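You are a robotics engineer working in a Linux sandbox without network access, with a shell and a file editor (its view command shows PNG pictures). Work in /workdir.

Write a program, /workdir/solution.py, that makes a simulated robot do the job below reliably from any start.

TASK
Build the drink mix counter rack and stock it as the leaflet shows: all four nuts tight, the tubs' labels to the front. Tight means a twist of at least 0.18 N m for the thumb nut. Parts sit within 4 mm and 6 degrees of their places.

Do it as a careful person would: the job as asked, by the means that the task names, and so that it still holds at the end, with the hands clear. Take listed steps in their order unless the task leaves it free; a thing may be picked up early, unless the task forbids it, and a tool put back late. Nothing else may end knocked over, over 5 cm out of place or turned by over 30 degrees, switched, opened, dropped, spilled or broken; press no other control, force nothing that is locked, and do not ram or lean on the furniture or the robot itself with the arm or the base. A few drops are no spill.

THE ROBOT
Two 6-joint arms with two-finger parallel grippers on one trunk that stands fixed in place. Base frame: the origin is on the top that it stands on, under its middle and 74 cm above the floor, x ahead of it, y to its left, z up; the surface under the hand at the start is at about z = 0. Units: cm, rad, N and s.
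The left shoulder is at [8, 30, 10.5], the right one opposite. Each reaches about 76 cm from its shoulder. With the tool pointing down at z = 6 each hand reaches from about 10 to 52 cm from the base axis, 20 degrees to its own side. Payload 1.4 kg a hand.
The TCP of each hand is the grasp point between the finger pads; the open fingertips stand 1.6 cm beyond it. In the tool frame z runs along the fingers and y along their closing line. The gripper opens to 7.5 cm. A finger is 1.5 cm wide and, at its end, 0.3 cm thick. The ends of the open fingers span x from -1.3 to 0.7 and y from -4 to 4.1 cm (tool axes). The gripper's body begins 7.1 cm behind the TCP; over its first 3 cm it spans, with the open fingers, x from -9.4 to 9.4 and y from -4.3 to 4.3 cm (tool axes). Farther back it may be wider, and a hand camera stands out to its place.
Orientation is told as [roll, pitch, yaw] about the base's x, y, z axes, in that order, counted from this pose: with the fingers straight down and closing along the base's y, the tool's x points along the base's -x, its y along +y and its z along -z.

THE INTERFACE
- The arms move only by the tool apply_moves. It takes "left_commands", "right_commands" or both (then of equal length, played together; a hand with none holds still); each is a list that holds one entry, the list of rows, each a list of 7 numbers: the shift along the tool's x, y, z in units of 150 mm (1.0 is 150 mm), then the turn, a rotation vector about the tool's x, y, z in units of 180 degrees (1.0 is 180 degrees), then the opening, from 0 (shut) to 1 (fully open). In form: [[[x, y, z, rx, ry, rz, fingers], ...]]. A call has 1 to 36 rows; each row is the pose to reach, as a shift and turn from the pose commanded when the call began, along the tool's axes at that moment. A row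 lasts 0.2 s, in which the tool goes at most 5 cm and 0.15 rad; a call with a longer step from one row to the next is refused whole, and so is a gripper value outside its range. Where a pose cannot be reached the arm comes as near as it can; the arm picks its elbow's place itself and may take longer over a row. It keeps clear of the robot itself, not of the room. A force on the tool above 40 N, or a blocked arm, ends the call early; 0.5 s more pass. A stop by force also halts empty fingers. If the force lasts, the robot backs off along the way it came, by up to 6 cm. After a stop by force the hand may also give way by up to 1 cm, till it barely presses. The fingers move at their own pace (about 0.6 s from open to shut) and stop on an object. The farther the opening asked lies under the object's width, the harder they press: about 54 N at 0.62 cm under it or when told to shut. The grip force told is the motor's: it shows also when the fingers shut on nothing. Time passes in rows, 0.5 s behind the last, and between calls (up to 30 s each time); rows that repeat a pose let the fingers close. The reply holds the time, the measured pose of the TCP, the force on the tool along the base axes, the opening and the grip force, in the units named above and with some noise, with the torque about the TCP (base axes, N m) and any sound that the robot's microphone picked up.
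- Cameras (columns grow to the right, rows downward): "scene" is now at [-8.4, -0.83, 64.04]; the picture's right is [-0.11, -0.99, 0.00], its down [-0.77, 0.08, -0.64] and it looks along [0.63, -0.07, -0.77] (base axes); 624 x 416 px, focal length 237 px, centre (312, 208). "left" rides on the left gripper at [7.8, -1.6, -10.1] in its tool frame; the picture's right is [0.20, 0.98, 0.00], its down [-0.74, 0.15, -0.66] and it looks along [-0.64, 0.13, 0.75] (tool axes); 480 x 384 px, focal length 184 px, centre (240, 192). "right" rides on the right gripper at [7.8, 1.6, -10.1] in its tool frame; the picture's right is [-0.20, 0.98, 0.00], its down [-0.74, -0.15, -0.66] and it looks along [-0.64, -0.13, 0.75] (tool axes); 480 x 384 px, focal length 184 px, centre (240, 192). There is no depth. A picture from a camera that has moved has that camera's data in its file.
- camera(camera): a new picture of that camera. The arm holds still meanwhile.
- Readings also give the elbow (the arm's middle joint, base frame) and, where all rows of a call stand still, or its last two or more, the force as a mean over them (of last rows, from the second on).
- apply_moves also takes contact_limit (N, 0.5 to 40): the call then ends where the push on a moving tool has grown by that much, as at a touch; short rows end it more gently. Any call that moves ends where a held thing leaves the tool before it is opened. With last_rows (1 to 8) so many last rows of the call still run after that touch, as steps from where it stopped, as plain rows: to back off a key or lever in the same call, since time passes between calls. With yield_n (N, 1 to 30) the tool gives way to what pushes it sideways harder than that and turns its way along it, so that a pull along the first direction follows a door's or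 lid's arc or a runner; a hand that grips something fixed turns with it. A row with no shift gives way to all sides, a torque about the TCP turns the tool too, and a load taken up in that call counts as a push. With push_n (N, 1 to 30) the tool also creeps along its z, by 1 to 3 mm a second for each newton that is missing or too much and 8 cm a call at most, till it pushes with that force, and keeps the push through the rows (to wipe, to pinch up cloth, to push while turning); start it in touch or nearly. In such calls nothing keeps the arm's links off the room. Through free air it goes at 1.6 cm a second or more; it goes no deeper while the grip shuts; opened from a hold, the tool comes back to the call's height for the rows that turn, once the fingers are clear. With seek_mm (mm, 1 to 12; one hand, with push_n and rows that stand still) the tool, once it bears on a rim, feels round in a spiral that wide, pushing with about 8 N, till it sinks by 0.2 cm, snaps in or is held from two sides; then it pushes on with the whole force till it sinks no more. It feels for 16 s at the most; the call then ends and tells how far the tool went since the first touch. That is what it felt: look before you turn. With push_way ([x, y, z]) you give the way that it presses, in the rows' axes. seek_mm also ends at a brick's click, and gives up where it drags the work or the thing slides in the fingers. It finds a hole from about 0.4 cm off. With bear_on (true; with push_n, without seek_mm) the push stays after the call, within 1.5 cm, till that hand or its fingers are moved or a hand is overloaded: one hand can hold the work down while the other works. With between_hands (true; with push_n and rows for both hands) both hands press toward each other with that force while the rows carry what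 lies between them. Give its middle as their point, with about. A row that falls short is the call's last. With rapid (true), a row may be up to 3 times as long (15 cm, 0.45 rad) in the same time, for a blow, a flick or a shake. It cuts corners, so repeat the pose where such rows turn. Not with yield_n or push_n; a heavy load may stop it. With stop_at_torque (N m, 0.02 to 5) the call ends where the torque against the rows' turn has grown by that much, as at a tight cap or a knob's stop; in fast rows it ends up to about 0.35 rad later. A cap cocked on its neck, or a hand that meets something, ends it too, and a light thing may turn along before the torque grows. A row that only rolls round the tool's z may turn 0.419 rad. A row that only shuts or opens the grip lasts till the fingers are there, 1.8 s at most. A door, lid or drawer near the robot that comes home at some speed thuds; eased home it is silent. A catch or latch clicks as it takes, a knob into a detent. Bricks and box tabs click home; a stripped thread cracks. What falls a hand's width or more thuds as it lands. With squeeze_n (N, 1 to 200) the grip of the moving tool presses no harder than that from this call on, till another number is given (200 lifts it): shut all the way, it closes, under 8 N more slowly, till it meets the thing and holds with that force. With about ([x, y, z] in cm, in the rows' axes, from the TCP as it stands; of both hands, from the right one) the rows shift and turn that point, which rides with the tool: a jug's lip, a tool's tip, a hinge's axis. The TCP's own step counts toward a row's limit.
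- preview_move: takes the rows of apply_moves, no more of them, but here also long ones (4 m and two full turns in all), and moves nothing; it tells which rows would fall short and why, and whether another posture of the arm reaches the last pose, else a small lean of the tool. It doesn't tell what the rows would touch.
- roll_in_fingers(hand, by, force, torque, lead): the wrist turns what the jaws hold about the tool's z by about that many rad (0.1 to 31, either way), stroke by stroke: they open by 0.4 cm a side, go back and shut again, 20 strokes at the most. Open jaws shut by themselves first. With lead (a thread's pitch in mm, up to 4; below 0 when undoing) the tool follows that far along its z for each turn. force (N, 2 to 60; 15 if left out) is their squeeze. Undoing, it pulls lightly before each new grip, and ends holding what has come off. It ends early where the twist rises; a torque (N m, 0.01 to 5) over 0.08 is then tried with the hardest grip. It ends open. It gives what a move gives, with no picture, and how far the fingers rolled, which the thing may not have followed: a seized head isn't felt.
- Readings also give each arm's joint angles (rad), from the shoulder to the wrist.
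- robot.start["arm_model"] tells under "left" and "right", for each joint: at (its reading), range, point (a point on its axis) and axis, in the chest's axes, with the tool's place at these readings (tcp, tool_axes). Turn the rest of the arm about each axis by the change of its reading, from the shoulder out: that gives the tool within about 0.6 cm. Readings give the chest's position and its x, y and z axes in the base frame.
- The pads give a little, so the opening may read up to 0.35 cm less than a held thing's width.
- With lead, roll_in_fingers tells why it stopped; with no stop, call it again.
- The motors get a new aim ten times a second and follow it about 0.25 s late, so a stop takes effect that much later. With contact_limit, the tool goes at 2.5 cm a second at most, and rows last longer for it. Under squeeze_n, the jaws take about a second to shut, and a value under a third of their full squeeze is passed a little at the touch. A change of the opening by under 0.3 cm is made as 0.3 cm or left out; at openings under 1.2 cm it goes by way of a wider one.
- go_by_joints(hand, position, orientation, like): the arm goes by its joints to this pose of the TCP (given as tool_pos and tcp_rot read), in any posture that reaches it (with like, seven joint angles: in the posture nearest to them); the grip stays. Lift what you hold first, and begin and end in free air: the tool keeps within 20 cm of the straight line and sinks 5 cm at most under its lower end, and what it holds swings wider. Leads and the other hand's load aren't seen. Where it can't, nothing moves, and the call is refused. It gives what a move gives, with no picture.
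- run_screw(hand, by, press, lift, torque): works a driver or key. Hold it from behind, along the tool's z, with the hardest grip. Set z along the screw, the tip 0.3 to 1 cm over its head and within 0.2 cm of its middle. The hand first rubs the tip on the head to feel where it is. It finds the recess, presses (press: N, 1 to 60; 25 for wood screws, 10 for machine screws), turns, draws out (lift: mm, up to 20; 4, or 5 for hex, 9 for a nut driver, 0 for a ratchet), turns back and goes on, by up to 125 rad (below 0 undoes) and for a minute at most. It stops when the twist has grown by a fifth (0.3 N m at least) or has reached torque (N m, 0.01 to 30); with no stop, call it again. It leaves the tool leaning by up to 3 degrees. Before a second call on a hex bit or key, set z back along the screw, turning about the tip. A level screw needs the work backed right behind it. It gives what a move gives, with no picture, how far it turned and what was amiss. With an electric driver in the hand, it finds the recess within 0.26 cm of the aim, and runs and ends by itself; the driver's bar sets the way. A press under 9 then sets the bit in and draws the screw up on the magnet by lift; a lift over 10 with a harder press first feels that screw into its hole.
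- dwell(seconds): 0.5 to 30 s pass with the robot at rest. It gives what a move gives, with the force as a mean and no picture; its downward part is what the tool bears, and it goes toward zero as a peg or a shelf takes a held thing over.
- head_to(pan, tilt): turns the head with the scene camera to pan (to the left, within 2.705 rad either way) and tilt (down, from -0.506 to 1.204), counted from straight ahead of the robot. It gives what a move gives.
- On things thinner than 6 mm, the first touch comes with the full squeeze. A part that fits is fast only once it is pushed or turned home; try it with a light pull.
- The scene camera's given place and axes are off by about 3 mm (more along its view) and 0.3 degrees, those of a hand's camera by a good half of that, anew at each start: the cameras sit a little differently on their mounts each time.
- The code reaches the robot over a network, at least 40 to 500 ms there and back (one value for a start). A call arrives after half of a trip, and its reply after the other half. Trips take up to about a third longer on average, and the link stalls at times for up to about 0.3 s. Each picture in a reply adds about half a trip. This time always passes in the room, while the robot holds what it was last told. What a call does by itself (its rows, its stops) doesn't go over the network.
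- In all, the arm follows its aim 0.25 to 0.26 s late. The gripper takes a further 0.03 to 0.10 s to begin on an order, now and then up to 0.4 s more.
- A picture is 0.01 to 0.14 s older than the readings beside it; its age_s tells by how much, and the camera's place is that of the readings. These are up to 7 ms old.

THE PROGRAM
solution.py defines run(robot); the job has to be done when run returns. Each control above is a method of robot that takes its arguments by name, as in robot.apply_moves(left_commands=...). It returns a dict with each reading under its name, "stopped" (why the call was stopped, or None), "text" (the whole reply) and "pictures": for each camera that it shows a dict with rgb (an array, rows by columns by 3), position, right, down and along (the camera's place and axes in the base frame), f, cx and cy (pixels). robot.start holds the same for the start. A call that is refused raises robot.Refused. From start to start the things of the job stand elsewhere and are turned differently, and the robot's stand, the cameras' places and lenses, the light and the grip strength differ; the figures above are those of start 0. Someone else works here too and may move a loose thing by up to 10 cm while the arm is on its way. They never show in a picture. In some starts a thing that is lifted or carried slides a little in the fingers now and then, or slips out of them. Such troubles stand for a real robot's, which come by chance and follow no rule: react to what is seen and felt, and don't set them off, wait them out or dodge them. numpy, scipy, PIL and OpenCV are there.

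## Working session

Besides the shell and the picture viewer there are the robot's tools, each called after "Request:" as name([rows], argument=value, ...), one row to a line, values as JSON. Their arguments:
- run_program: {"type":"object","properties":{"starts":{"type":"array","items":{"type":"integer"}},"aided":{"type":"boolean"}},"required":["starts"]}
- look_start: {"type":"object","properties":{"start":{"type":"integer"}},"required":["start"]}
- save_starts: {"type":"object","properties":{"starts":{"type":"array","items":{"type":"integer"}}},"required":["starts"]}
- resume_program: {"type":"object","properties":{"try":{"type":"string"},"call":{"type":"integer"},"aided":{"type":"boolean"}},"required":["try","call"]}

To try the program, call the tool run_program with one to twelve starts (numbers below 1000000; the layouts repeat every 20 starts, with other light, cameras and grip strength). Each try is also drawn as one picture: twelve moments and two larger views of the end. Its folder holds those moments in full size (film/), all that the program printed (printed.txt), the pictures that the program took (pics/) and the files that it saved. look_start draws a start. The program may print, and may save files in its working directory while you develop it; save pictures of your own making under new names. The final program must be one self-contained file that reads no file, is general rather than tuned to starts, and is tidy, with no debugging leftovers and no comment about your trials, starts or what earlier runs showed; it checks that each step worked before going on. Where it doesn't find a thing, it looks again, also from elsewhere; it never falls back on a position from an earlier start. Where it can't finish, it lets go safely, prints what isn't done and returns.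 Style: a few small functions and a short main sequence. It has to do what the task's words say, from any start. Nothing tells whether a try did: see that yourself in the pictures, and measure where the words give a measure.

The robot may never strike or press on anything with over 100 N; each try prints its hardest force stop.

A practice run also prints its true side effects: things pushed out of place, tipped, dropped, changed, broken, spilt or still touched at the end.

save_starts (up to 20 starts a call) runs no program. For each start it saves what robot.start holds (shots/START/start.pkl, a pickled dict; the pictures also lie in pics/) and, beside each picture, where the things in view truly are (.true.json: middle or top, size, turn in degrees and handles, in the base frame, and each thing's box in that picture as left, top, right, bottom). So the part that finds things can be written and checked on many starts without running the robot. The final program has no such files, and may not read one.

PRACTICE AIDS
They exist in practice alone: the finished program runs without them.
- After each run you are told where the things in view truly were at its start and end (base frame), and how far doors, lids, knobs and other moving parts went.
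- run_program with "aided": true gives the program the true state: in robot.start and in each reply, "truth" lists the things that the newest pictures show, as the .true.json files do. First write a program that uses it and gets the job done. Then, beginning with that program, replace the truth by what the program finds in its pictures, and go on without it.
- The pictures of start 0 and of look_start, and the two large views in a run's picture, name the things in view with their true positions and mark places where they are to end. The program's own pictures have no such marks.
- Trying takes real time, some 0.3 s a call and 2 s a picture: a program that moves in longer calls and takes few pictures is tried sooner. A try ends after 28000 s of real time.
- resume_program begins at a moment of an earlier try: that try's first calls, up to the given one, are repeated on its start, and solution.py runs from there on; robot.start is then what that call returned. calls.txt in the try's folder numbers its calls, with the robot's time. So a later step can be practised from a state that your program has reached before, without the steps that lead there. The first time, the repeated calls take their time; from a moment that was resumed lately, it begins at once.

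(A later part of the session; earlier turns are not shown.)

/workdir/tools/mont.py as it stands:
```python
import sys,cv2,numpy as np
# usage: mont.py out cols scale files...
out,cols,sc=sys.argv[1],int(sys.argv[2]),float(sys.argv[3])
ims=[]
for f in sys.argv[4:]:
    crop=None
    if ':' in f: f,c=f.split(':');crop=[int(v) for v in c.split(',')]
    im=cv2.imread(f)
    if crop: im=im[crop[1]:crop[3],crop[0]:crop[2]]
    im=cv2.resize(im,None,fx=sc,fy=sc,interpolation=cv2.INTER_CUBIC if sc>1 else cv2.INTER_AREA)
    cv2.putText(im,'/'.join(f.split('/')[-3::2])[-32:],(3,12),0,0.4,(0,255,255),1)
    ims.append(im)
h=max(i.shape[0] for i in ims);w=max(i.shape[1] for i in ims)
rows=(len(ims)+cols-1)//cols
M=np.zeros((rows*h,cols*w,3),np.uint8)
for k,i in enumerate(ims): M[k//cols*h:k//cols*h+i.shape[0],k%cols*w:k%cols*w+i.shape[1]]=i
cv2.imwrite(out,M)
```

```bash
cd /workdir && ls runs/055_start6005/pics | grep png | awk -F_ '$1>=950' | tr '\n' ' ' | cut -c1-3500; echo; cat src/f_handle.py | sed -n '1,507p' | grep -n "^def " 
```

```text
1000_right.png 1001_left.png 1004_right.png 1005_left.png 1010_right.png 1011_left.png 1014_right.png 1015_left.png 1020_right.png 1021_left.png 1023_right.png 1024_left.png 1026_right.png 1027_left.png 1029_right.png 1030_left.png 1032_right.png 1033_left.png 1036_right.png 1037_left.png 1042_right.png 1044_right.png 1051_right.png 1055_right.png 1059_left.png 1060_right.png 1063_left.png 1064_right.png 1068_left.png 1069_right.png 1073_left.png 1074_right.png 1078_left.png 1079_right.png 1083_left.png 1084_right.png 1087_left.png 1088_right.png 1093_left.png 1095_left.png 1100_left.png 1103_left.png 1106_right.png 1107_left.png 1112_right.png 1113_left.png 1116_right.png 1117_left.png 1122_right.png 1123_left.png 1126_right.png 1127_left.png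 1132_right.png 1134_right.png 1139_right.png 1141_right.png 1146_right.png 1149_right.png 1151_right.png 1155_right.png 1158_right.png 1162_left.png 1163_right.png 1166_left.png 1167_right.png 1169_left.png 1170_right.png 1174_left.png 1175_right.png 1178_left.png 1179_right.png 1186_right.png 1188_right.png 1194_right.png 1197_right.png 1201_left.png 1202_right.png 1206_left.png 1207_right.png 1209_left.png 1210_right.png 1213_left.png 1214_right.png 1218_right.png 1221_right.png 1223_right.png 1227_right.png 1229_right.png 1234_left.png 1235_right.png 1240_left.png 1241_right.png 1245_left.png 1246_right.png 1250_left.png 1251_right.png 1254_left.png 1255_right.png 1260_left.png 1262_left.png 1266_left.png 1269_left.png 1273_right.png 1274_left.png 1278_right.png 1279_left.png 1281_right.png 1282_left.png 1285_right.png 1286_left.png 1291_right.png 1293_right.png 1297_right.png 1302_right.png 1306_left.png 1307_right.png 1311_left.png 1312_right.png 1316_left.png 1317_right.png 1321_left.png 1322_right.png 1326_left.png 1327_right.png 1331_left.png 1332_right.png 1336_left.png 1337_right.png 1341_left.png 1342_right.png 1346_left.png 1347_right.png 1350_left.png 1351_right.png 1355_left.png 1357_left.png 1362_right.png 1364_right.png 1367_scene.png 1370_right.png 1375_left.png 1380_right.png 1382_right.png 1386_scene.png 1389_left.png 1391_left.png 1393_left.png 1398_right.png 1400_right.png 1402_scene.png 1405_right.png 1411_left.png 1413_left.png 1418_left.png 1421_left.png 1426_left.png 1429_left.png 1431_left.png 1434_left.png 1436_left.png 1441_right.png 1443_right.png 1446_scene.png 1448_right.png 1452_left.png 1456_right.png 1460_left.png 1462_left.png 1467_right.png 1469_right.png 1472_scene.png 1476_right.png 1478_right.png 1483_left.png 1485_left.png 1490_right.png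 1492_right.png 1495_scene.png 1499_right.png 1501_right.png 1505_right.png 1507_right.png 1511_left.png 1512_right.png 1517_left.png 1518_right.png 1521_left.png 1522_right.png 1526_left.png 1527_right.png 1529_left.png 1530_right.png 1532_left.png 1533_right.png 1535_left.png 1536_right.png 1538_left.png 1539_right.png 1542_left.png 1543_right.png 1549_right.png 1551_right.png 1557_left.png 1559_left.png 1564_right.png 1566_right.png 1569_scene.png 1573_left.png 1575_left.png 1578_left.png 1580_left.png 1585_right.png 1587_right.png 1590_scene.png 1594_left.png 1596_left.png 1598_left.png 1600_left.png 1602_left.png 1607_right.png 1609_right.png 1612_scene.png 1616_left.png 1622_right.png 1627_left.png 1629_left.png 1631_left.png 1633_left.png 1638_right.png 1640_right.png 1643_scene.png 1646_left.png 1648_left.png 1651_left.png 1653_left.png 1656_left.png 1658_left.png 1663_right.png 1665_right.png 1668_scene.png 1672_righ

5:def viewpoints(world, arm, point, distance, margin, count):
19:def go_and_see(world, arm, points, distance=20, margin=2.5, facing=(0, 0, 0)):
35:def top_of(thing):
39:def shows(world, arm, wanted, or_hidden=False):
56:def nearer_arm(world, place):
60:def search_near(world, place, things, within=np.inf, anyhow=False, distance=30, facing=(0, 0, 1.5)):
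69:def stations(world):
75:def sweep(world, things):
82:def vacant_slots(world, thing):
90:def stands_in_slot(world, thing):
106:def lies_there(world, thing):
118:def find_again(world, thing):
144:def look_at(world, thing, facing=(-0.9, 0, 0.5)):
152:def calibrate(world, arm):
193:def grip_on(thing, grasp):
197:def touching(point, depth, *degrees):
202:def unzip(pairs):
207:def grasps(kind):
233:def pinch_more(world, thing, tools, width, opening):
240:def tool_efforts(world, arm, thing, tools, width, opening):
255:def efforts(world, arm, thing, poses, holds, taking=True, slope=0.25):
271:def taking_costs(world, thing, poses):
285:def cheapest(plans):
289:def best_plan(world, thing, goals, options=None):
308:def lying_poses(thing):
316:def free_spots(world, thing, users, avoid=()):
339:def stages(world, thing, goals):
354:def reach(world, arm, *tools):
364:def holds_it(arm, thing):
369:def close_in(world, arm, thing, grasp):
399:def take(world, plan):
411:def let_go(world, arm, thing, parent, play):
419:def back_off(world, arm):
429:def check_load(world, arm, thing):
438:def carry_over(world, arm, thing, goal, height):
444:def move_on_table(world, plan):
459:def pinches(thing):
471:def make_room(world, thing):
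488:def pick(world, things, goals):
```

```bash
cd /workdir && sed -n '1,200p' src/f_handle.py
```

```text
# ---------------------------------------------------------------- looking

def viewpoints(world, arm, point, distance, margin, count):
    """Free motor angles from which the hand's camera has that point in the open half of its picture, and its places."""
    T = np.array([pointing((0, 0, 0), arm.bearing(point) + yaw, pitch, roll) for yaw, pitch, roll
                  in RANDOM.uniform((-80, -5, -20), (80, 85, 20), (count, 3)) * DEG])
    rays = arm.lens.rays(RANDOM.uniform((170, 70), (310, 140), (count, 2)))
    rays *= distance * RANDOM.uniform(0.85, 1.2, (count, 1)) / norm(rays, axis=1, keepdims=True)
    T[:, :3, 3] = point - (T[:, :3, :3] @ carry(arm.true_mount(), rays)[..., None])[..., 0]
    Q, room = arm.solve(T)
    good = room > 0.08
    if good.any():
        good[good] = world.clearance(arm, Q[good], cap=margin) >= margin
    return Q[good], (T[good] @ arm.true_mount())[:, :3, 3]


def go_and_see(world, arm, points, distance=20, margin=2.5, facing=(0, 0, 0)):
    """Takes the hand's camera, if it can, to where these points show, best from the side that `facing` points to."""
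    middle, other = points.mean(0), world.other(arm)
    for farther, share, count, laziness in ((1, 1, 500, 0.04), (1.4, 1, 800, 0.2), (1.2, 0.6, 2000, 0.04),
                                            (1.9, 0.6, 2000, 0.5)):
        Q, eyes = (part[:60] for part in viewpoints(world, arm, middle, distance * farther, margin * share, count))
        if len(Q):
            balls = other.balls(other.q, other.gap)[0]
            merit = np.array([1 - hidden(eye, points, world.solids(), balls).mean() for eye in eyes])
            merit += np.minimum(arm.room(Q), 0.3) / 2 - laziness * norm(Q - arm.q, axis=1)
            merit += 0.5 * (eyes - middle) @ facing / norm(eyes - middle, axis=1)
            if world.go(arm, Q[np.argsort(-merit)[:3]], min(margin, 4)):
                return
    log("TROUBLE no viewpoint")


def top_of(thing):
    return carry(thing.pose(), thing.shape.points[:: 1 + len(thing.shape.points) // 40] + [0, 0, 0.1])


def shows(world, arm, wanted, or_hidden=False):
    """Takes a picture; true if the part is in it. Loose parts that fit it badly are sought near their places."""
    view = world.view(arm)
    seen = world.study(view, [wanted])
    if or_hidden and (wanted not in seen or seen[wanted].count < 20):
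        return True
    for thing in [t for t in world.things if t.parent is None and not t.lost]:
        sighting = seen.get(thing)
        quality, plain = (sighting.quality, sighting.plain() and sighting.count > 35) if sighting else (0, False)
        absent = wanted.rides_on(thing) and not any(t in seen and seen[t].fits for t in (thing, wanted))
        if absent or plain and quality < (0.75 if thing.kind == "shelf" else 0.4):
            anyhow = not upright(thing.pose()) or thing.place()[2] > 0.3
            if search(world, view, thing, 13, max(FITS, quality + 0.12), anyhow) and wanted.rides_on(thing):
                seen = world.study(view, [wanted])
    return wanted in seen and seen[wanted].fits


def nearer_arm(world, place):
    return min(world.arms, key=lambda arm: norm(arm.pivots[0, :2] - place[:2]))


def search_near(world, place, things, within=np.inf, anyhow=False, distance=30, facing=(0, 0, 1.5)):
    """Searches for these parts with a hand's camera near that place. Returns those not found."""
    arm = world.work_with(nearer_arm(world, place))
    go_and_see(world, arm, place + ring(min(distance / 5, within / 2), 1.5), distance, facing=facing)
    view = world.view(arm)
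    world.study(view)
    return [thing for thing in things if not search(world, view, thing, within, anyhow=anyhow)]


def stations(world):
    """Places over which the hands' cameras see the whole table between them."""
    places = grid((16, 42), (20, 38, 0, -20, -40), [0])
    return [place for place in places if world.right_end < place[1] < world.left_end]


def sweep(world, things):
    """Searches the whole table for these parts with the hands' cameras. Returns those not found."""
    for place in stations(world):
        things = things and search_near(world, place, things)
    return things


def vacant_slots(world, thing):
    """Where a frame or the sign can stand, as (parent, pose in it): in the holder, then in the rack."""
    in_rack = {"frame": [channel(1), channel(-1)], "sign": [shift(0, CHANNEL_Y + SLOT_Y, PLATE + SLOT_BOTTOM - NOTCH)]}
    slots = [(world.the("holder"), local) for kind, local in IN_HOLDER if kind == thing.kind]
    slots += [(world.the("base"), local) for local in in_rack.get(thing.kind, [])]
    return [(parent, local) for parent, local in slots if not world.at(thing.kind, parent.pose() @ local)]


def stands_in_slot(world, thing):
    """Looks whether a lost frame or sign stands in a slot near its last place, even askew."""
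    last = thing.pose()
    for parent, local in vacant_slots(world, thing):
        if norm(carry(parent.pose(), local[:3, 3]) - last[:3, 3]) < 8:
            thing.put(parent, local, ASKEW[thing.kind])
            thing.missing = False
            arm = world.work_with(nearer_arm(world, thing.place()))
            go_and_see(world, arm, top_of(thing), 24, 4, thing.pose()[:3, int(thing.kind == "sign")] * -0.5)
            if shows(world, arm, thing):
                return True
            thing.put(None, last, TUMBLED)
            thing.missing = True
    return False


def lies_there(world, thing):
    """Searches from near by for a part that may have fallen over, close to its place. A nut has to show in two looks
    of three, and which way up it lies shows only from low down."""
    finds, needed = 0, 1 + (thing.kind == "nut")
    for height in (1.5, -0.8, 0.2)[:2 * needed - 1]:
        within = 2.5 if finds else 4.5
        finds += not search_near(world, thing.place(), [thing], within, True, 15 + thing.shape.radius, (0, 0, height))
        if finds == needed:
            return True
    return False


def find_again(world, thing):
    """Looks for a part that is not where it was: near by, then from the head, then everywhere."""
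    def found_from(place):
        if place is not None:
            return not search_near(world, place, [thing], 20 + norm((place - last[:3, 3])[:2]), anyhow)
        for arm in world.arms:
            world.park(arm)
        return not survey(world, [thing], anyhow)

    thing = thing.parent if thing.parent is world.the("holder") else thing
    thing.attach(None)
    last = thing.pose()
    anyhow = last[2, 3] > 1 or world.troubles > 3 if thing.kind == "shelf" else thing.kind not in ("base", "holder")
    thing.missing, thing.placed, thing.ruled_out = True, False, []
    if stands_in_slot(world, thing):
        return
    for place in (last[:3, 3] * [1, 1, 0], last[:3, 3] * [1, 1, 0.3], None, None, *stations(world)):
        if found_from(place):
            if not anyhow or lies_there(world, thing):
                thing.ruled_out = []
                return
            thing.ruled_out.append(thing.place())
            thing.mean, thing.missing = last, True
    raise Trouble(f"the {thing} is not to be found")


def look_at(world, thing, facing=(-0.9, 0, 0.5)):
    """Looks at a loose part from near by, and searches for it if it is not there."""
    arm = world.work_with(nearer_arm(world, thing.place()))
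    go_and_see(world, arm, top_of(thing), 17 + thing.shape.radius / 2, 3, np.array(facing))
    if not shows(world, arm, thing):
        find_again(world, thing)


def calibrate(world, arm):
    """Looks at the parts from several sides, till the arm's model agrees with the pictures."""
    world.work_with(arm)
    targets = sorted((t for t in world.things if not t.parent and not t.lost),
                     key=lambda t: norm(t.place()[:2] - arm.pivots[0, :2]))
    base, good = world.the("base"), 0
    for k, target in enumerate([base, base, *targets[:8:2], base, *targets[1:8:2], base]):
        distance, margin = (36, 7) if good < 1 else (27, 5) if good < 3 else (20, 3)
        go_and_see(world, arm, top_of(target), distance, margin, np.array([0, arm.sign * (-1) ** k * 0.6, 0]))
        view = world.view(arm)
        seen = world.study(view)
        good += sum(s.count for s in seen.values() if s.fits) > 150
        if base in seen and seen[base].fits and Colours(world, view).front_shows(base) < -0.15:
            base.put(None, base.pose() @ turn(z=np.pi), ON_TABLE)
            world.study(view)
        if good >= 7:
            return
    if good < 4:
        raise Trouble(f"the {arm.side} hand's camera does not make out the parts")


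# ---------------------------------------------------------------- taking and setting down

class Grip(NamedTuple):
    """A part's least and greatest width between the fingers, their opening round it, and their squeeze."""
    least: float
    most: float
    opening: float
    squeeze: float = 200


GRIPS = {"base": Grip(2.14, 2.14, 3.9), "frame": Grip(1.2, 1.8, 2.8), "shelf": Grip(5.6, 5.6, 7.1),
         "sign": Grip(0.4, 0.4, 2.4), "nut": Grip(1.5, 2.54, 3.75), "tub": Grip(4.04, 4.26, 5.45, 25)}
END_TO_END = Grip(TUB_HEIGHT, TUB_HEIGHT, FULL_GAP, 25)
BACK, ABOVE, RELEASE = 6.0, 2.5, 0.7
IN_HAND = spread((0.2, 0.08, 0.2), (1.2, 3, 1.2))
HAND_CORNERS = np.array([(0, 0, TIP, 1), (-10.8, 0, -6, 1), (9, 0, -10, 1), (0, 0, -30, 1)])
ALL_ROUND = np.arange(0, 360, 15)
AWKWARD, REGRASP = 3.2, 1.0


def grip_on(thing, grasp):
    return END_TO_END if thing.kind == "tub" and abs(grasp[2, 1]) > 0.8 else GRIPS[thing.kind]


def touching(point, depth, *degrees):
    """A tool pose with this yaw, pitch and roll, whose fingertips reach that far past the point."""
    return pointing(point, *np.radians(degrees)) @ shift(z=depth - TIP)
```

```bash
cd /workdir && P=runs/055_start6005/pics && python tools/mont.py /tmp/m1.png 4 0.95 $P/1260_left.png $P/1262_left.png $P/1266_left.png $P/1269_left.png $P/1273_right.png $P/1285_right.png $P/1291_right.png $P/1293_right.png $P/1297_right.png $P/1302_right.png $P/1306_left.png $P/1350_left.png $P/1355_left.png $P/1357_left.png $P/1362_right.png $P/1364_right.png
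```

```text
(no output)
```

View /tmp/m1.png

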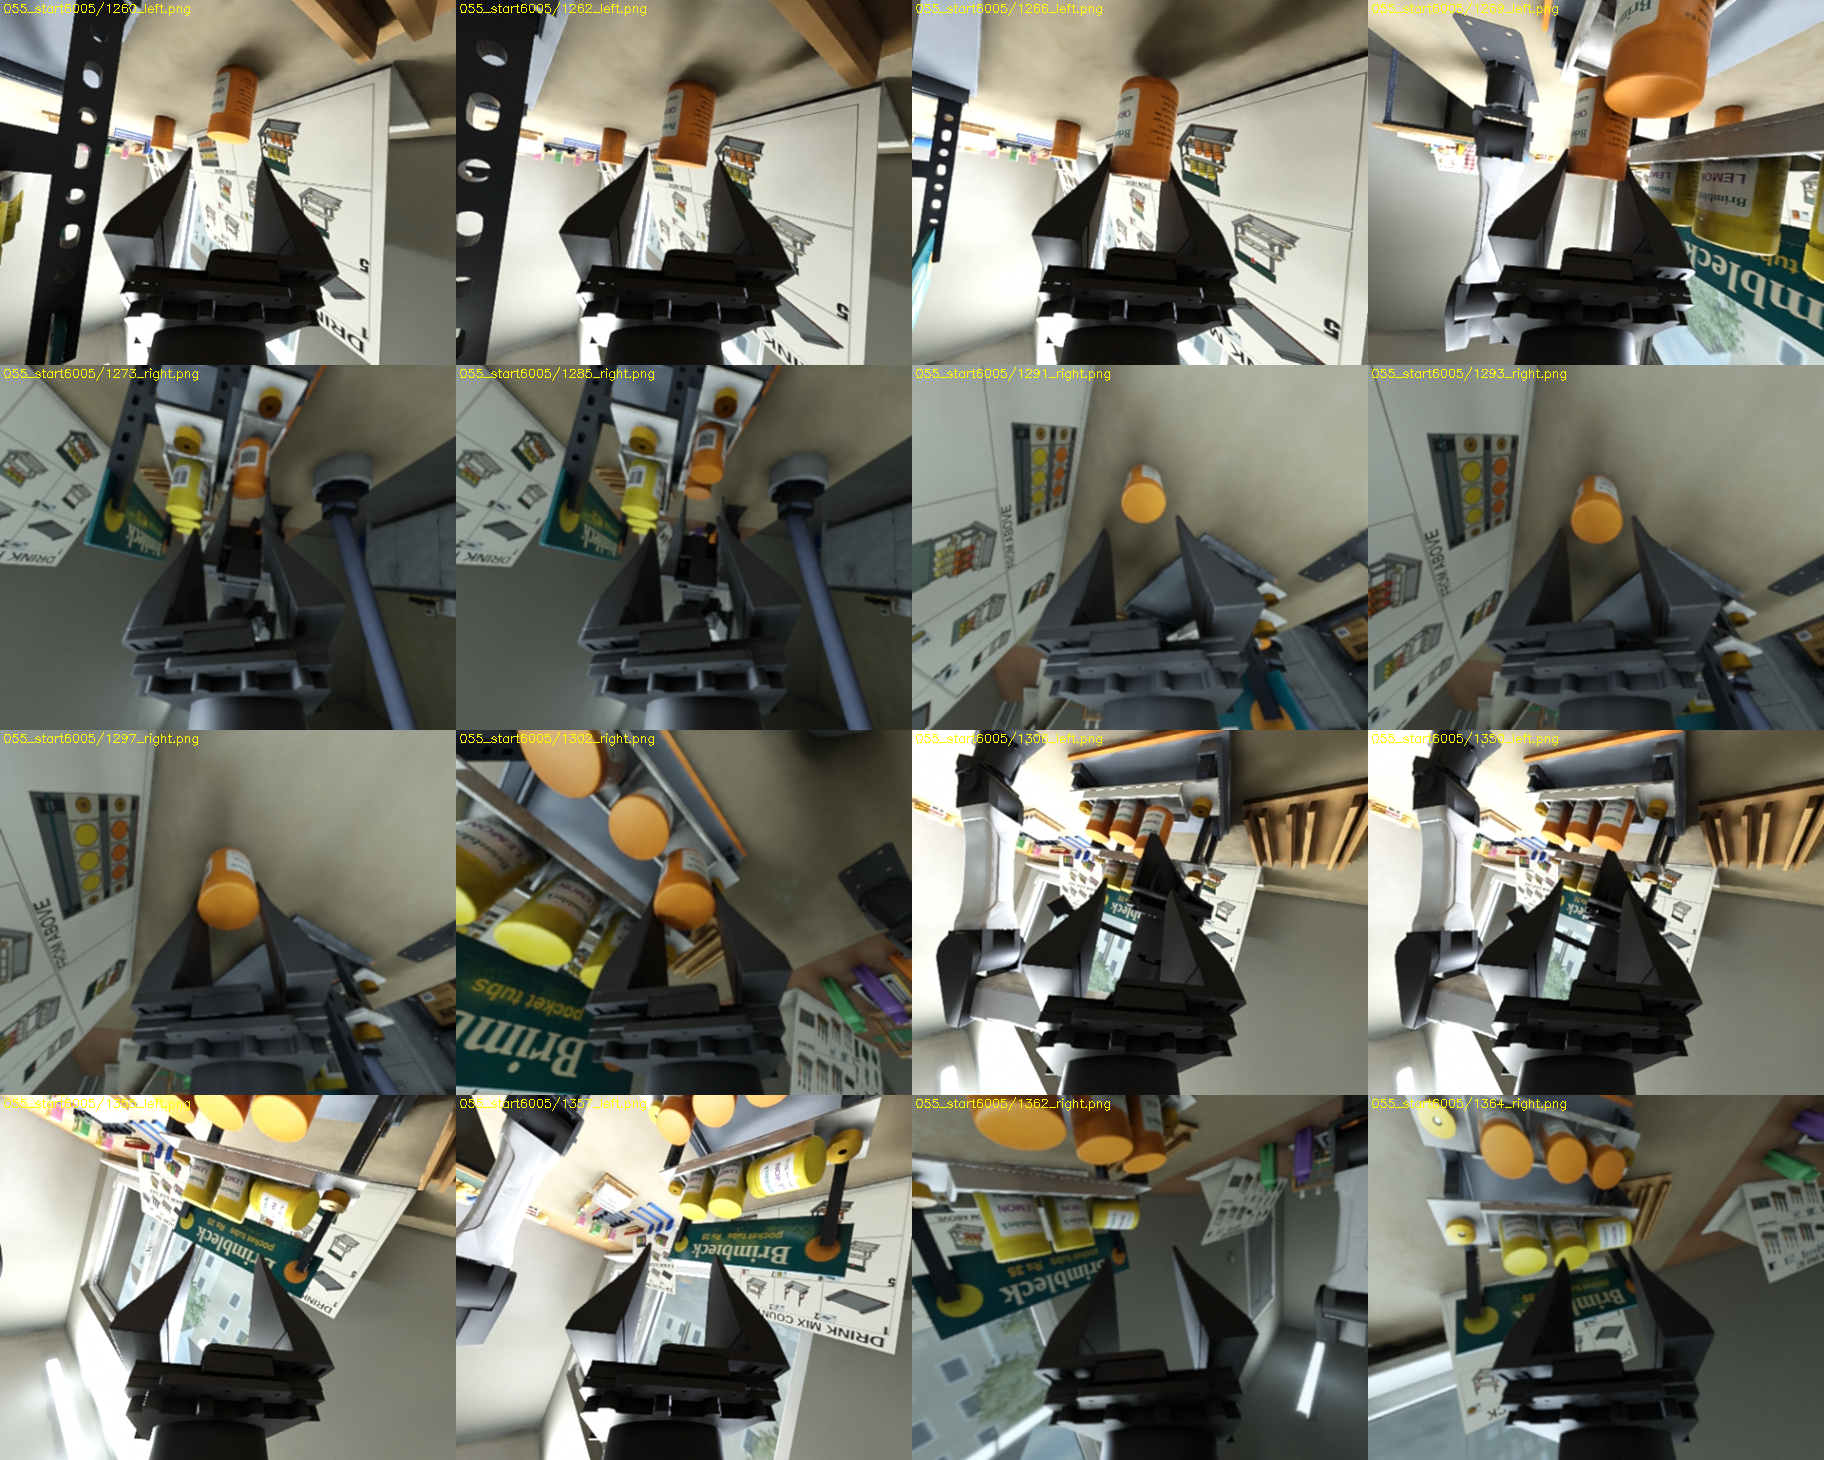

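```bash
cd /workdir && sed -n '200,507p' src/f_handle.py; grep -n "def inspect" -A28 src/h_build.py; grep -n "def leave" -A25 src/h_build.py; grep -n "def sits" -A14 src/h_build.py
```

```text
def unzip(pairs):
    return tuple(map(np.array, zip(*pairs)))


@functools.cache
def grasps(kind):
    """Tool poses in the part's frame, each with a cost. The steep ones are for parts that have fallen over."""
    pairs = itertools.product
    if kind == "base":
        return [(touching((x, y, 2.05), 0.7, yaw, pitch), pitch / 60)
                for x, y, yaw, pitch in pairs((-SPAN, SPAN), (-6.5, 0, 7), (-90, 90), (0, 15, 30))]
    if kind == "frame":
        return ([(touching((0, 0.2, 8.6), 1.6, 90, pitch), abs(pitch - 30) / 60) for pitch in range(10, 55, 5)]
                + [(touching((0, 0.22, 5.6), 0.1, yaw, pitch), 2)
                   for yaw, pitch in pairs((0, 180), (-90, -70, -55, -50, 62, 68, 75, 90))])
    if kind == "shelf":
        spots = [(3, range(0, 40, 5), 0), (0, range(0, 20, 5), 2), (-4, range(-20, 20, 5), 3), (-6.5, (-20, -10, 0), 4)]
        return [(touching((side * x, 0, 1.1), 0.8, 90 + side * 90, pitch), cost + abs(pitch) / 60)
                for x, pitches, cost in spots for side, pitch in pairs((-1, 1), pitches)]
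    if kind == "sign":
        return [(touching((side * x, 0, 6.2), 1.2, 90 + side * 90, pitch), abs(x - 2) / 15 + pitch / 100)
                for side, x, pitch in pairs((-1, 1), range(-4, 9, 2), range(20, 55, 5)) if x > 0 or pitch < 40]
    if kind == "nut":
        return ([(touching((0, 0, 1.1 if abs(pitch) < 125 else 0.5), 0.75, yaw, pitch), min(1.5, abs(pitch) / 40))
                 for yaw, pitch in pairs(ALL_ROUND, range(-170, 181, 10))]
                + [(touching((0, 0, 1.1), 0.55, *angles), 1.8) for angles in pairs(ALL_ROUND, (-30, -20), (-10, 10))]
                + [(touching((0, 0, 1.1), 0.1, *angles), 2.2) for angles in pairs(ALL_ROUND, (0, 15))])
    return [(touching((0, 0, 5.4), 1.2, yaw, pitch), abs(pitch) / 100 + (not 0 <= pitch <= 50))
            for yaw, pitch in pairs(ALL_ROUND, range(-150, 151, 10))]


def pinch_more(world, thing, tools, width, opening):
    """At which of these tool poses another part lies between a fingertip and this one."""
    widths = np.linspace(width, opening, 6)
    points = carry_each(tools, grid([0], np.r_[-widths, widths] / 2, [TIP - 0.1]))
    return world.gaps(np.pad(points, ((0, 0), (0, 0), (0, 1))), [thing], 1.0) < 0


def tool_efforts(world, arm, thing, tools, width, opening):
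    """The arm's cost of going to these tool poses and of lifting or drawing back. After troubles it dares more."""
    costs, chosen = np.full(len(tools), np.inf), np.flatnonzero(arm.solve(tools)[1] > 0.01)
    if len(chosen):
        tools = tools[chosen]
        Q, room = arm.solve(np.stack([tools, shift(z=ABOVE) @ tools, tools @ shift(z=-ABOVE)], 1))
        clear = world.clearance(arm, Q, opening, [thing], bare=True, cap=1.0)
        room, clear = room.reshape(-1, 3).min(1), clear.reshape(-1, 3).min(1)
        good = (room > 0.01) & (clear > -0.07 * world.troubles) & ~pinch_more(world, thing, tools, width, opening)
        costs[chosen] = np.where(good, 2 - np.minimum(room / 0.25, 1) - clear - 5 * np.minimum(clear, 0), np.inf)
        for failed in arm.shunned:
            costs[chosen] += norm((tools - failed) * [5, 5, 5, 1], axis=(1, 2)) < 3
    return costs


def efforts(world, arm, thing, poses, holds, taking=True, slope=0.25):
    """For each pose of the part and each hold, the arm's cost of taking or leaving it there. The fingers' closing
    line may have that slope."""
    poses, holds, grip = np.array(poses), np.array(holds), grip_on(thing, holds[0])
    heights = np.einsum("ni,mij->nmj", poses[:, 2], holds)
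    n, m = np.nonzero((abs(heights[..., 1]) < slope) & ((heights @ HAND_CORNERS.T).min(2) > 0))
    tools, costs = poses[n] @ holds[m], np.full(heights.shape[:2], np.inf)
    if len(tools):
        keys = np.round(tools.reshape(-1, 16) @ np.sqrt(np.arange(16) + np.pi), 7)
        _, distinct, which = np.unique(keys, return_index=True, return_inverse=True)
        opening = grip.opening if taking else grip.most + RELEASE
        costs[n, m] = np.concatenate([tool_efforts(world, arm, thing, tools[some], grip.least, opening)
                                      for some in np.array_split(distinct, len(distinct) // 500 + 1)])[which]
    return costs + 2 * heights[..., 1] ** 2


def taking_costs(world, thing, poses):
    """For each pose of the part, the least cost of taking it."""
    holds, costs = unzip(grasps(thing.kind))
    return np.min([costs + efforts(world, arm, thing, poses, holds) for arm in world.arms], axis=(0, 2))


class Plan(NamedTuple):
    cost: float
    thing: Thing
    arm: Arm = None
    grasp: np.ndarray = None
    goal: np.ndarray = None


def cheapest(plans):
    return min(plans, key=lambda plan: plan.cost)


def best_plan(world, thing, goals, options=None):
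    """The cheapest plan for moving the part to one of the goals, which are (pose, cost). After troubles it varies."""
    plans, held = [Plan(np.inf, thing)], isinstance(thing.parent, Arm)
    holds, costs = unzip([(inv(thing.mean), 0)] if held else options or grasps(thing.kind))
    effort = functools.partial(efforts, world, slope=0.65 if thing.kind == "tub" else 0.25)
    costs = costs + RANDOM.exponential(0.3 * world.troubles, len(costs))
    for arm in [] if not goals else [thing.parent] if held else world.arms:
        taking = costs if held else costs + effort(arm, thing, [thing.pose()], holds)[0]
        usable, (poses, goal_costs) = np.isfinite(taking), unzip(goals)
        if usable.any():
            totals = taking[usable] + effort(arm, thing, poses, holds[usable], False) + goal_costs[:, None]
            for k in np.argsort(totals.min(0))[:15]:
                grasp, goal = holds[usable][k], totals[:, k].argmin()
                if held or totals[goal, k] == np.inf or arm.is_let(thing.pose() @ grasp, grip_on(thing, grasp).opening):
                    plans.append(Plan(totals[goal, k], thing, arm, grasp, poses[goal]))
                    break
    return cheapest(plans)


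def lying_poses(thing):
    """The ways in which the part may be laid down at the origin: as usual, or if it has fallen over, anyhow."""
    T = thing.pose()
    spin = np.arctan2(-T[2, 0], -T[2, 1]) if thing.shape.round and abs(T[2, 2]) < 0.95 else 0
    return [turn(z=yaw * DEG) @ resting(thing.shape, rest) @ turn(z=spin) for yaw in ALL_ROUND
            for rest in RESTS[thing.kind] if upright(rest) or not upright(T)]


def free_spots(world, thing, users, avoid=()):
    """Poses on the table, with costs, at a few places within easy reach of each of these arms."""
    def costs_at(places, lyings):
        poses = np.array([shift(*place) for place in places])[:, None] @ lyings
        points = carry_each(poses.reshape(-1, 4, 4), thing.shape.points[::3])
        room = world.gaps(np.pad(points, ((0, 0), (0, 0), (0, 1))), [thing], 6.0)
        if len(avoid):
            room = np.minimum(room, KDTree(avoid[:, :2]).query(points[..., :2])[0].min(1) - 1)
        crowding = np.where(room > 0.9, (6 - room) * 0.4 + 2 * (room < 1.5), np.inf).reshape(len(places), -1)
        return poses, crowding + norm(places - thing.place(), axis=1)[:, None] / 60

    lyings, spots = np.array(lying_poses(thing)), []
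    table = grid(np.arange(8, 44, 2.0), np.arange(world.right_end + 4, world.left_end - 4, 2.0), [0])
    for user in users if len(lyings) else ():
        places = table[abs(norm(table[:, :2] - user.pivots[0, :2], axis=1) - 30) < 10]
        costs = costs_at(places, lyings[:1] if thing.shape.round else lyings[:12])[1].min(1)
        for _ in range(6):
            best = places[[costs.argmin()]]
            spots += [spot for spot in zip(*(part[0] for part in costs_at(best, lyings))) if spot[1] < np.inf]
            costs[norm(places - best, axis=1) < 7] += 10
    return spots


def stages(world, thing, goals):
    """Poses on the table, each with the cost of getting the part on from there to a goal, by further regrasps too."""
    spots = free_spots(world, thing, world.arms)
    if not spots:
        return []
    (poses, costs), (ends, end_costs), (holds, hold_costs) = map(unzip, (spots, goals, grasps(thing.kind)))
    there = np.array([efforts(world, arm, thing, poses, holds) for arm in world.arms])
    leaving = np.array([efforts(world, arm, thing, ends, holds, False) for arm in world.arms])
    onward = (leaving + end_costs[:, None]).min(1)
    for _ in range(4):
        values = costs + REGRASP + (there + (onward + hold_costs)[:, None]).min((0, 2))
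        onward = np.minimum(onward, (there + values[:, None]).min(1))
    return [stage for stage in zip(poses, values) if stage[1] < np.inf]


def reach(world, arm, *tools):
    """Goes to the first of these tool poses that is free and within reach."""
    Q, room = arm.solve(np.array(tools))
    if room.max() < 0:
        raise Trouble(f"the {arm.side} hand cannot reach there")
    merit = np.minimum(room, 0.02) * 200 + world.clearance(arm, Q, cap=0.5)
    if not world.go(arm, [Q[k] for k in np.argsort(-merit, kind="stable") if room[k] >= 0]):
        raise Trouble(f"the {arm.side} arm finds no free way")


def holds_it(arm, thing):
    grip = grip_on(thing, inv(thing.pose()) @ arm.pose())
    return grip.least - 0.45 < arm.gap < grip.most + 0.3


def close_in(world, arm, thing, grasp):
    """Grips the part, after looking whether it is still there. A grasp that fails is shunned from then on."""
    def tool(back=0.0):
        return thing.pose() @ grasp @ shift(z=-back)

    arm.grip(grip_on(thing, grasp).opening)
    planned, may_hide = tool(), thing.kind == "nut" and world.troubles > 0
    arm.shunned.append(planned)
    reach(world, arm, tool(BACK), tool(4), tool(ABOVE))
    if not shows(world, arm, thing, may_hide):
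        find_again(world, thing)
        raise Trouble(f"the {thing} was not at its place")
    if norm((tool() - planned)[:3] * [10, 10, 10, 1]) > 2.5:
        raise Trouble(f"the {thing} has been moved")
    arm.slide(tool(ABOVE))
    if not shows(world, arm, thing, may_hide) or arm.miss(tool(ABOVE)) > 1.2:
        raise Trouble(f"the {thing} has been moved")
    arm.settle(tool(ABOVE), 0.3)
    with contextlib.suppress(Trouble):
        arm.advance(tool())
        if arm.miss(tool()) < 1.2:
            arm.settle(tool(), 0.35 if thing.kind == "tub" else 0.2)
    if arm.miss(tool()) > 0.6:
        raise Trouble(f"the fingers do not get round the {thing}")
    arm.grip(0, grip_on(thing, grasp).squeeze)
    if not holds_it(arm, thing):
        raise Trouble(f"the fingers missed the {thing}")
    arm.shunned.pop()


def take(world, plan):
    cost, thing, arm, grasp, _ = plan
    if cost == np.inf:
        raise Trouble(f"neither hand can take the {thing} to its place")
    if thing.parent is not world.work_with(arm):
        close_in(world, arm, thing, grasp)
        thing.clasp(arm, grasp, IN_HAND)
        thing.placed, thing.clues = False, thing.clues * 0.5
        arm.slide(shift(z=ABOVE) @ arm.pose(), 0.7)
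    check_load(world, arm, thing)


def let_go(world, arm, thing, parent, play):
    """Leaves the part with its new parent, and draws the hand back."""
    arm.grip(min(grip_on(thing, inv(thing.mean)).most, arm.gap + 0.35) + RELEASE)
    thing.attach(parent)
    thing.play = play
    back_off(world, arm)


def back_off(world, arm):
    """Draws the empty hand back by the freest of a few straight ways."""
    here = arm.pose()
    ends = [end for way in (4.5, 3, 1.5) for end in (here @ shift(z=-way), shift(z=way) @ here,
                                                     arm.lifted(here @ shift(z=-way / 2), way / 2, 0.035 * way))]
    Q, room = arm.solve([between(here, end, part) for end in ends for part in (0.3, 0.6, 1)], arm.q)
    merits = np.minimum(world.clearance(arm, Q), [0.2, 0.5, 1] * len(ends)) + 100 * np.minimum(room, 0)
    arm.slide(ends[np.argmax(merits.reshape(-1, 3).sum(1) - 0.02 * np.arange(len(ends)))], 0.8)


def check_load(world, arm, thing):
    """Feels whether the part is still in the fingers and looks how it lies there. Tells if it showed."""
    if not holds_it(arm, thing):
        raise Trouble(f"the {thing} slipped out of the fingers")
    other = world.other(arm)
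    thing.loosen(thing.play * 0.3)
    return any([shows(world, eye, thing) for eye in ([arm] if other.is_parked() else [other, arm])])


def carry_over(world, arm, thing, goal, height):
    """Carries the held part to a little over that height above the goal, which is a function giving its pose."""
    reach(world, arm, *[shift(z=height + more) @ goal() @ inv(thing.mean) for more in (2.5, 1.2, 0.3)])
    check_load(world, arm, thing)


def move_on_table(world, plan):
    _, thing, arm, _, goal = plan
    take(world, plan)
    carry_over(world, arm, thing, lambda: goal, 0.5)
    arm.slide(shift(z=0.8) @ goal @ inv(thing.mean))
    arm.advance(shift(z=-0.1) @ goal @ inv(thing.mean))
    let_go(world, arm, thing, None, ON_TABLE)
    if upright(goal):
        thing.loosen(spread(0.1, 1))
        thing.pin(planar(*thing.place()[:2], yaw_of(thing.pose())), spread((99, 99, 0.03), (0.1, 0.1, 999)))
    steady = upright(goal) and not (thing.kind == "nut" and world.troubles)
    if not (shows(world, arm, thing) if steady else lies_there(world, thing)):
        find_again(world, thing)


def pinches(thing):
    """Sets of grasps for pulling a nut or a tub out of a tight place; the second set for a tub takes it end to end."""
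    pairs, middle = itertools.product, carry(thing.pose(), thing.shape.centre)
    if thing.kind == "nut":
        return [[(inv(thing.pose()) @ touching(middle, 0.3, yaw, pitch, roll), pitch / 100)
                 for yaw, pitch, roll in pairs(ALL_ROUND, range(-15, 61, 15), (-12, 0, 12))]]
    return [[(touching((0, 0, z), 1.0, yaw, pitch), abs(z - 3) / 4)
             for z, yaw, pitch in pairs((1, 2, 3.5), ALL_ROUND, range(-165, 166, 15))],
            [(planar(0, 0, spin * DEG, TUB_HEIGHT / 2) @ turn(x=np.pi / 2) @ touching((0, 0, 0), 0.7, yaw, 0), 0.5)
             for spin, yaw in pairs(range(0, 360, 10), (0, 180))]]


def make_room(world, thing):
    """For a part that no hand can get at: looks at it anew, and dares to go nearer to the neighbours' things. After
    that, sets aside the loose part next to it, or pulls a nut or a tub out by any grip."""
    look_at(world, thing)
    y, points = thing.place()[1], carry(thing.pose(), thing.shape.points)
    world.fence(min(world.right_end, y - 8), max(world.left_end, y + 6))
    others = [t for t in world.things if t is not thing and not t.parent and t.kind in ("nut", "tub", "shelf")]
    for other in sorted(others, key=lambda t: cdist([t.place()], points).min())[:3 * (world.troubles > 0)]:
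        around = np.concatenate([points + offset for offset in ring(7, 0)])
        plan = best_plan(world, other, free_spots(world, other, world.arms, around))
        if plan.cost < np.inf and cdist([other.place()], points).min() < 14:
            return move_on_table(world, plan)
    if thing.shape.round:
        spots = free_spots(world, thing, world.arms)
        move_on_table(world, cheapest(best_plan(world, thing, spots, options) for options in pinches(thing)))


def pick(world, things, goals):
    """Takes one of these parts so that it can be set at one of the goals. If need be it is first laid down
    elsewhere or otherwise turned."""
    things = [t for t in things if isinstance(t.parent, Arm) or norm(t.place() - goals[0][0][:3, 3]) < 3.5] or things
    plan = cheapest(best_plan(world, thing, goals) for thing in things)
    for _ in range(5):
        if plan.cost < AWKWARD:
            break
        staging = cheapest(best_plan(world, thing, stages(world, thing, goals)) for thing in things)
        log("   plan", round(plan.cost, 2), "staging", round(staging.cost, 2), staging.arm and (staging.arm.side, staging.goal[:3, 3], round(lean_of(staging.goal) / DEG)))
        if staging.cost >= plan.cost:
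            break
        move_on_table(world, staging)
        things = [staging.thing]
        plan = best_plan(world, staging.thing, goals)
    log("   plan", round(plan.cost, 2), plan.arm and (plan.arm.side, round(lean_of(plan.grasp @ DOWN) / DEG)))
    if plan.cost == np.inf and not isinstance(plan.thing.parent, Arm):
        make_room(world, plan.thing)
    take(world, plan)
    return plan
74:def inspect(world, thing):
75-    """Looks at a part of the rack from the front, to make sure that it is there."""
76-    for arm in sorted(world.arms, key=lambda arm: norm(arm.pivots[0, :2] - thing.place()[:2])):
77-        go_and_see(world, world.work_with(arm), top_of(thing), 18, 3, [0, 0, 0.6] - world.the("base").pose()[:3, 1])
78-        if shows(world, arm, thing):
79-            return
80-    thing.missing, thing.placed = True, False
81-    raise Trouble(f"the {thing} is not at its place")
82-
83-
84-IN_CHANNEL = spread((0.08, 0.1, 0.03), (0.15, 0.6, 0.4))
85-
86-
87-def fit_frame(world, side):
88-    base, depth, corner = world.the("base"), CHANNEL_TOP - PLATE, (0, 8.5, 0)
89-
90-    def goal(y=0.0, z=0.0, tilt=0.0):
91-        return base.pose() @ channel(side) @ shift(0, y, z) @ about(corner, turn(x=-tilt * DEG))
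92-
93-    _, frame, arm, _, _ = pick(world, world.loose("frame")[:1], [(goal(-0.8, 0.5, 4.5), 0)])
94-    carry_over(world, arm, frame, lambda: goal(-0.8, depth, 4.5), 0)
95-    watch(world, arm, carry(goal(), grid([0], (-8, -4, 0, 4, 8), (2, 5))), -side * base.pose()[:3, 0])
96-    enter(world, arm, frame, lambda height: goal(-0.8, depth + height, 4.5), corner, 1.0)
97-    for y, z, tilt in ((0.6, 0.7, 4.5), (0.5, 0.2, 0), (0, -0.6, 0)):
98-        arm.advance(goal(y, z, tilt) @ inv(frame.mean))
99-        check_load(world, arm, frame)
100-        log("   step ", offset(frame, goal()) / spread(1, 1))
101-    leave(world, arm, frame, goal(), IN_CHANNEL)
102-
51:def leave(world, arm, thing, seat, play):
52-    """Lets go of a part of the rack, and looks whether it stays in its seat."""
53-    base, other = world.the("base"), world.other(arm)
54-    let_go(world, arm, thing, base, play)
55-    spin = turn(z=offset(thing, seat)[5] * thing.shape.round)
56-    thing.seat, thing.clues = inv(base.pose()) @ seat, 0.15 * thing.clues
57-    thing.put(base, thing.seat @ spin, play * 2)
58-    seen = any([shows(world, eye, thing) for eye in ([arm] if other.is_parked() else [other, arm])])
59-    log("   end  ", offset(thing, seat) / spread(1, 1), seen, label_doubt(thing))
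60-    if not seen or not sits(world, thing) or thing.kind == "tub" and label_doubt(thing) > 4:
61-        inspect(world, thing)
62-        log("   end  ", offset(thing, seat) / spread(1, 1), seen, label_doubt(thing))
63-    thing.placed = sits(world, thing)
64-    if not thing.placed:
65-        raise Trouble(f"the {thing} does not sit right")
66-
67-
68-def sits(world, thing, slack=1.0):
69-    miss = offset(thing, world.the("base").pose() @ thing.seat) / slack
70-    aside, above = {"nut": (0.5, 0.7), "tub": (0.27, 0.3)}.get(thing.kind, (0.5, 0.3))
71-    return norm(miss[:2]) < aside and abs(miss[2]) < above and norm(miss[3:5 if thing.kind == "nut" else 6]) < 4 * DEG
72-
73-
74-def inspect(world, thing):
75-    """Looks at a part of the rack from the front, to make sure that it is there."""
76-    for arm in sorted(world.arms, key=lambda arm: norm(arm.pivots[0, :2] - thing.place()[:2])):
68:def sits(world, thing, slack=1.0):
69-    miss = offset(thing, world.the("base").pose() @ thing.seat) / slack
70-    aside, above = {"nut": (0.5, 0.7), "tub": (0.27, 0.3)}.get(thing.kind, (0.5, 0.3))
71-    return norm(miss[:2]) < aside and abs(miss[2]) < above and norm(miss[3:5 if thing.kind == "nut" else 6]) < 4 * DEG
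72-
73-
74-def inspect(world, thing):
75-    """Looks at a part of the rack from the front, to make sure that it is there."""
76-    for arm in sorted(world.arms, key=lambda arm: norm(arm.pivots[0, :2] - thing.place()[:2])):
77-        go_and_see(world, world.work_with(arm), top_of(thing), 18, 3, [0, 0, 0.6] - world.the("base").pose()[:3, 1])
78-        if shows(world, arm, thing):
79-            return
80-    thing.missing, thing.placed = True, False
81-    raise Trouble(f"the {thing} is not at its place")
82-
```

```bash
cd /workdir && P=runs/055_start6005/pics && python tools/mont.py /tmp/m2.png 3 1.3 $P/1302_right.png $P/1307_right.png $P/1347_right.png $P/1351_right.png $P/1350_left.png $P/1355_left.png; cat $P/1350_left.json; echo; cat $P/1355_left.json; echo; cat $P/1357_left.json; sed -n '1,400p' src/d_world.py | grep -n "def go" -A62
```

```text
{"position": [0.83, 13.83, 22.56], "right": [0.5433, 0.7406, -0.3952], "down": [0.2184, 0.3299, 0.9184], "along": [0.8106, -0.5853, 0.0175], "f": 184.2, "cx": 240.0, "cy": 192.0, "age_s": 0.028}
{"position": [7.78, 6.47, 20.87], "right": [0.5351, 0.7043, -0.4665], "down": [0.0333, 0.5342, 0.8447], "along": [0.8441, -0.4676, 0.2624], "f": 184.2, "cx": 240.0, "cy": 192.0, "age_s": 0.018}
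{"position": [10.64, 5.62, 31.36], "right": [0.6782, 0.6556, -0.3321], "down": [0.2973, 0.1684, 0.9398], "along": [0.672, -0.7362, -0.0808], "f": 184.2, "cx": 240.0, "cy": 192.0, "age_s": 0.027}152:    def go(self, arm, goals, margin=2.8):
153-        """Goes to the first of these sets of motor angles to which there is a way. Tells if there was one."""
154-        for _ in range(3):
155-            corners = next((way for goal in goals if (way := self.route(arm, goal, margin)) is not None), None)
156-            if corners is None:
157-                return False
158-            stopped = arm.travel(corners[1:], 3 if self.load(arm) else 3.8)
159-            if stopped != OUT_OF_REACH:
160-                break
161-        if stopped:
162-            raise Trouble(f"the {arm.side} arm was stopped on its way: {stopped}")
163-        return True
164-
165-    def park(self, arm):
166-        """Swings the arm aside; if the other one shuts it in, that one first."""
167-        if not arm.is_parked() and not self.go(arm, arm.solve(arm.parked())[0], 3):
168-            if not [self.go(each, each.solve(each.parked())[0], 2) for each in (self.other(arm), arm)][1]:
169-                raise Trouble(f"the {arm.side} arm finds no way aside")
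170-
171-    def work_with(self, arm):
172-        self.park(self.other(arm))
173-        return arm
174-
175-    def fence(self, right, left):
176-        """Takes it that the neighbours' things begin at these values of y."""
177-        self.fixtures |= {"right of us": (RIGHT_OF_US, shift(y=right)), "left of us": (LEFT_OF_US, shift(y=left))}
178-
179-
180-def between_rows(start, end, parts):
181-    return start + np.outer(parts, end - start)
182-
183-
184-class Lane:
185-    """Where a load may go on its way to the goal: `leeway` higher than need be, and thrice as many degrees aslant."""
186-
187-    def __init__(self, arm, goal, leeway):
188-        self.arm, self.ends, self.leeway = arm, arm.poses(np.array([arm.q, goal])), leeway
189-
190-    def ceiling(self, T):
191-        heights, away = self.ends[:, 2, 3], cdist(T[:, :2, 3], self.ends[:, :2, 3])
192-        ramps = heights + self.leeway - 2 - 0.6 * np.maximum(0, away - 8 - 1.5 * self.leeway)
193-        return np.maximum(heights.min() + self.leeway, ramps.max(1))
194-
195-    def room(self, Q):
196-        T, ups = self.arm.poses(Q), self.ends[:, 2, :3]
197-        slant = (cdist(T[:, 2, :3], ups).sum(1) - norm(ups[0] - ups[1])) / 2
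198-        return np.minimum(self.ceiling(T) - T[:, 2, 3], (4 * self.leeway * DEG - slant) * 15)
199-
200-    def draw_in(self, Q):
201-        """Motor angles near these that are in the lane."""
202-        T = self.arm.poses(Q)
203-        ups = between_rows(*self.ends[:, 2, :3], RANDOM.random(len(T)))
204-        righting = np.cross(ups, T[:, 2, :3]) * (1 - self.leeway / 15 * RANDOM.random((len(T), 1)))
205-        T[:, :3, :3] = T[:, :3, :3] @ Rotation.from_rotvec(righting).as_matrix()
206-        outward = T[:, :2, 3] - self.arm.pivots[0, :2]
207-        T[:, :2, 3] += outward * (RANDOM.uniform(13, 46, len(T)) / norm(outward, axis=1) - 1)[:, None]
208-        T[:, 2, 3] = self.ceiling(T) - self.leeway * RANDOM.random(len(T)) ** 2
209-        Q, room = self.arm.solve(T)
210-        return np.r_[Q[room > 0.02], [self.arm.q]]
211-
212-
213-class WayFinder:
214-    """Grows a tree of straight ways from either end till the two meet, asking for less room the longer it takes."""
```

View /tmp/m2.png

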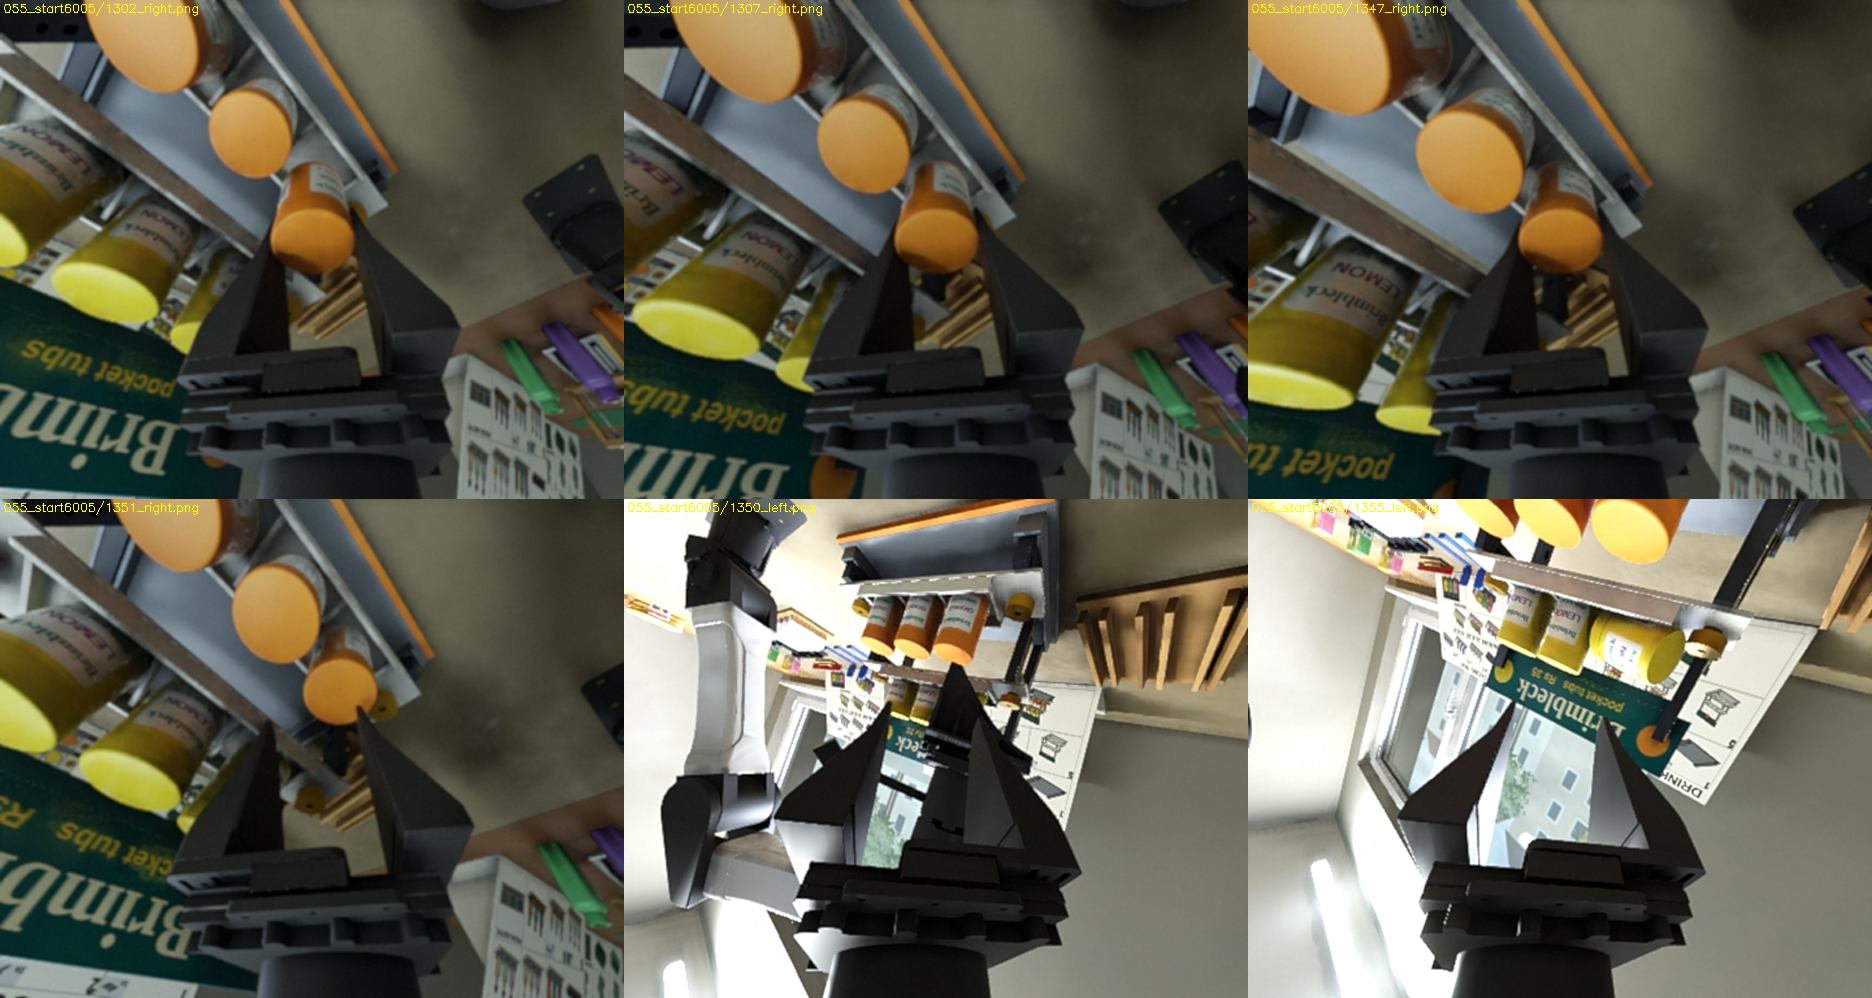

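```bash
cd /workdir && P=runs/055_start6005/pics && python tools/mont.py /tmp/m3.png 5 0.78 $(ls $P/*.png | awk -F/ '{split($NF,a,"_"); if (a[1]>=1367 && a[1]<=1492) print}' | sort | head -35)
```

```text
(no output)
```

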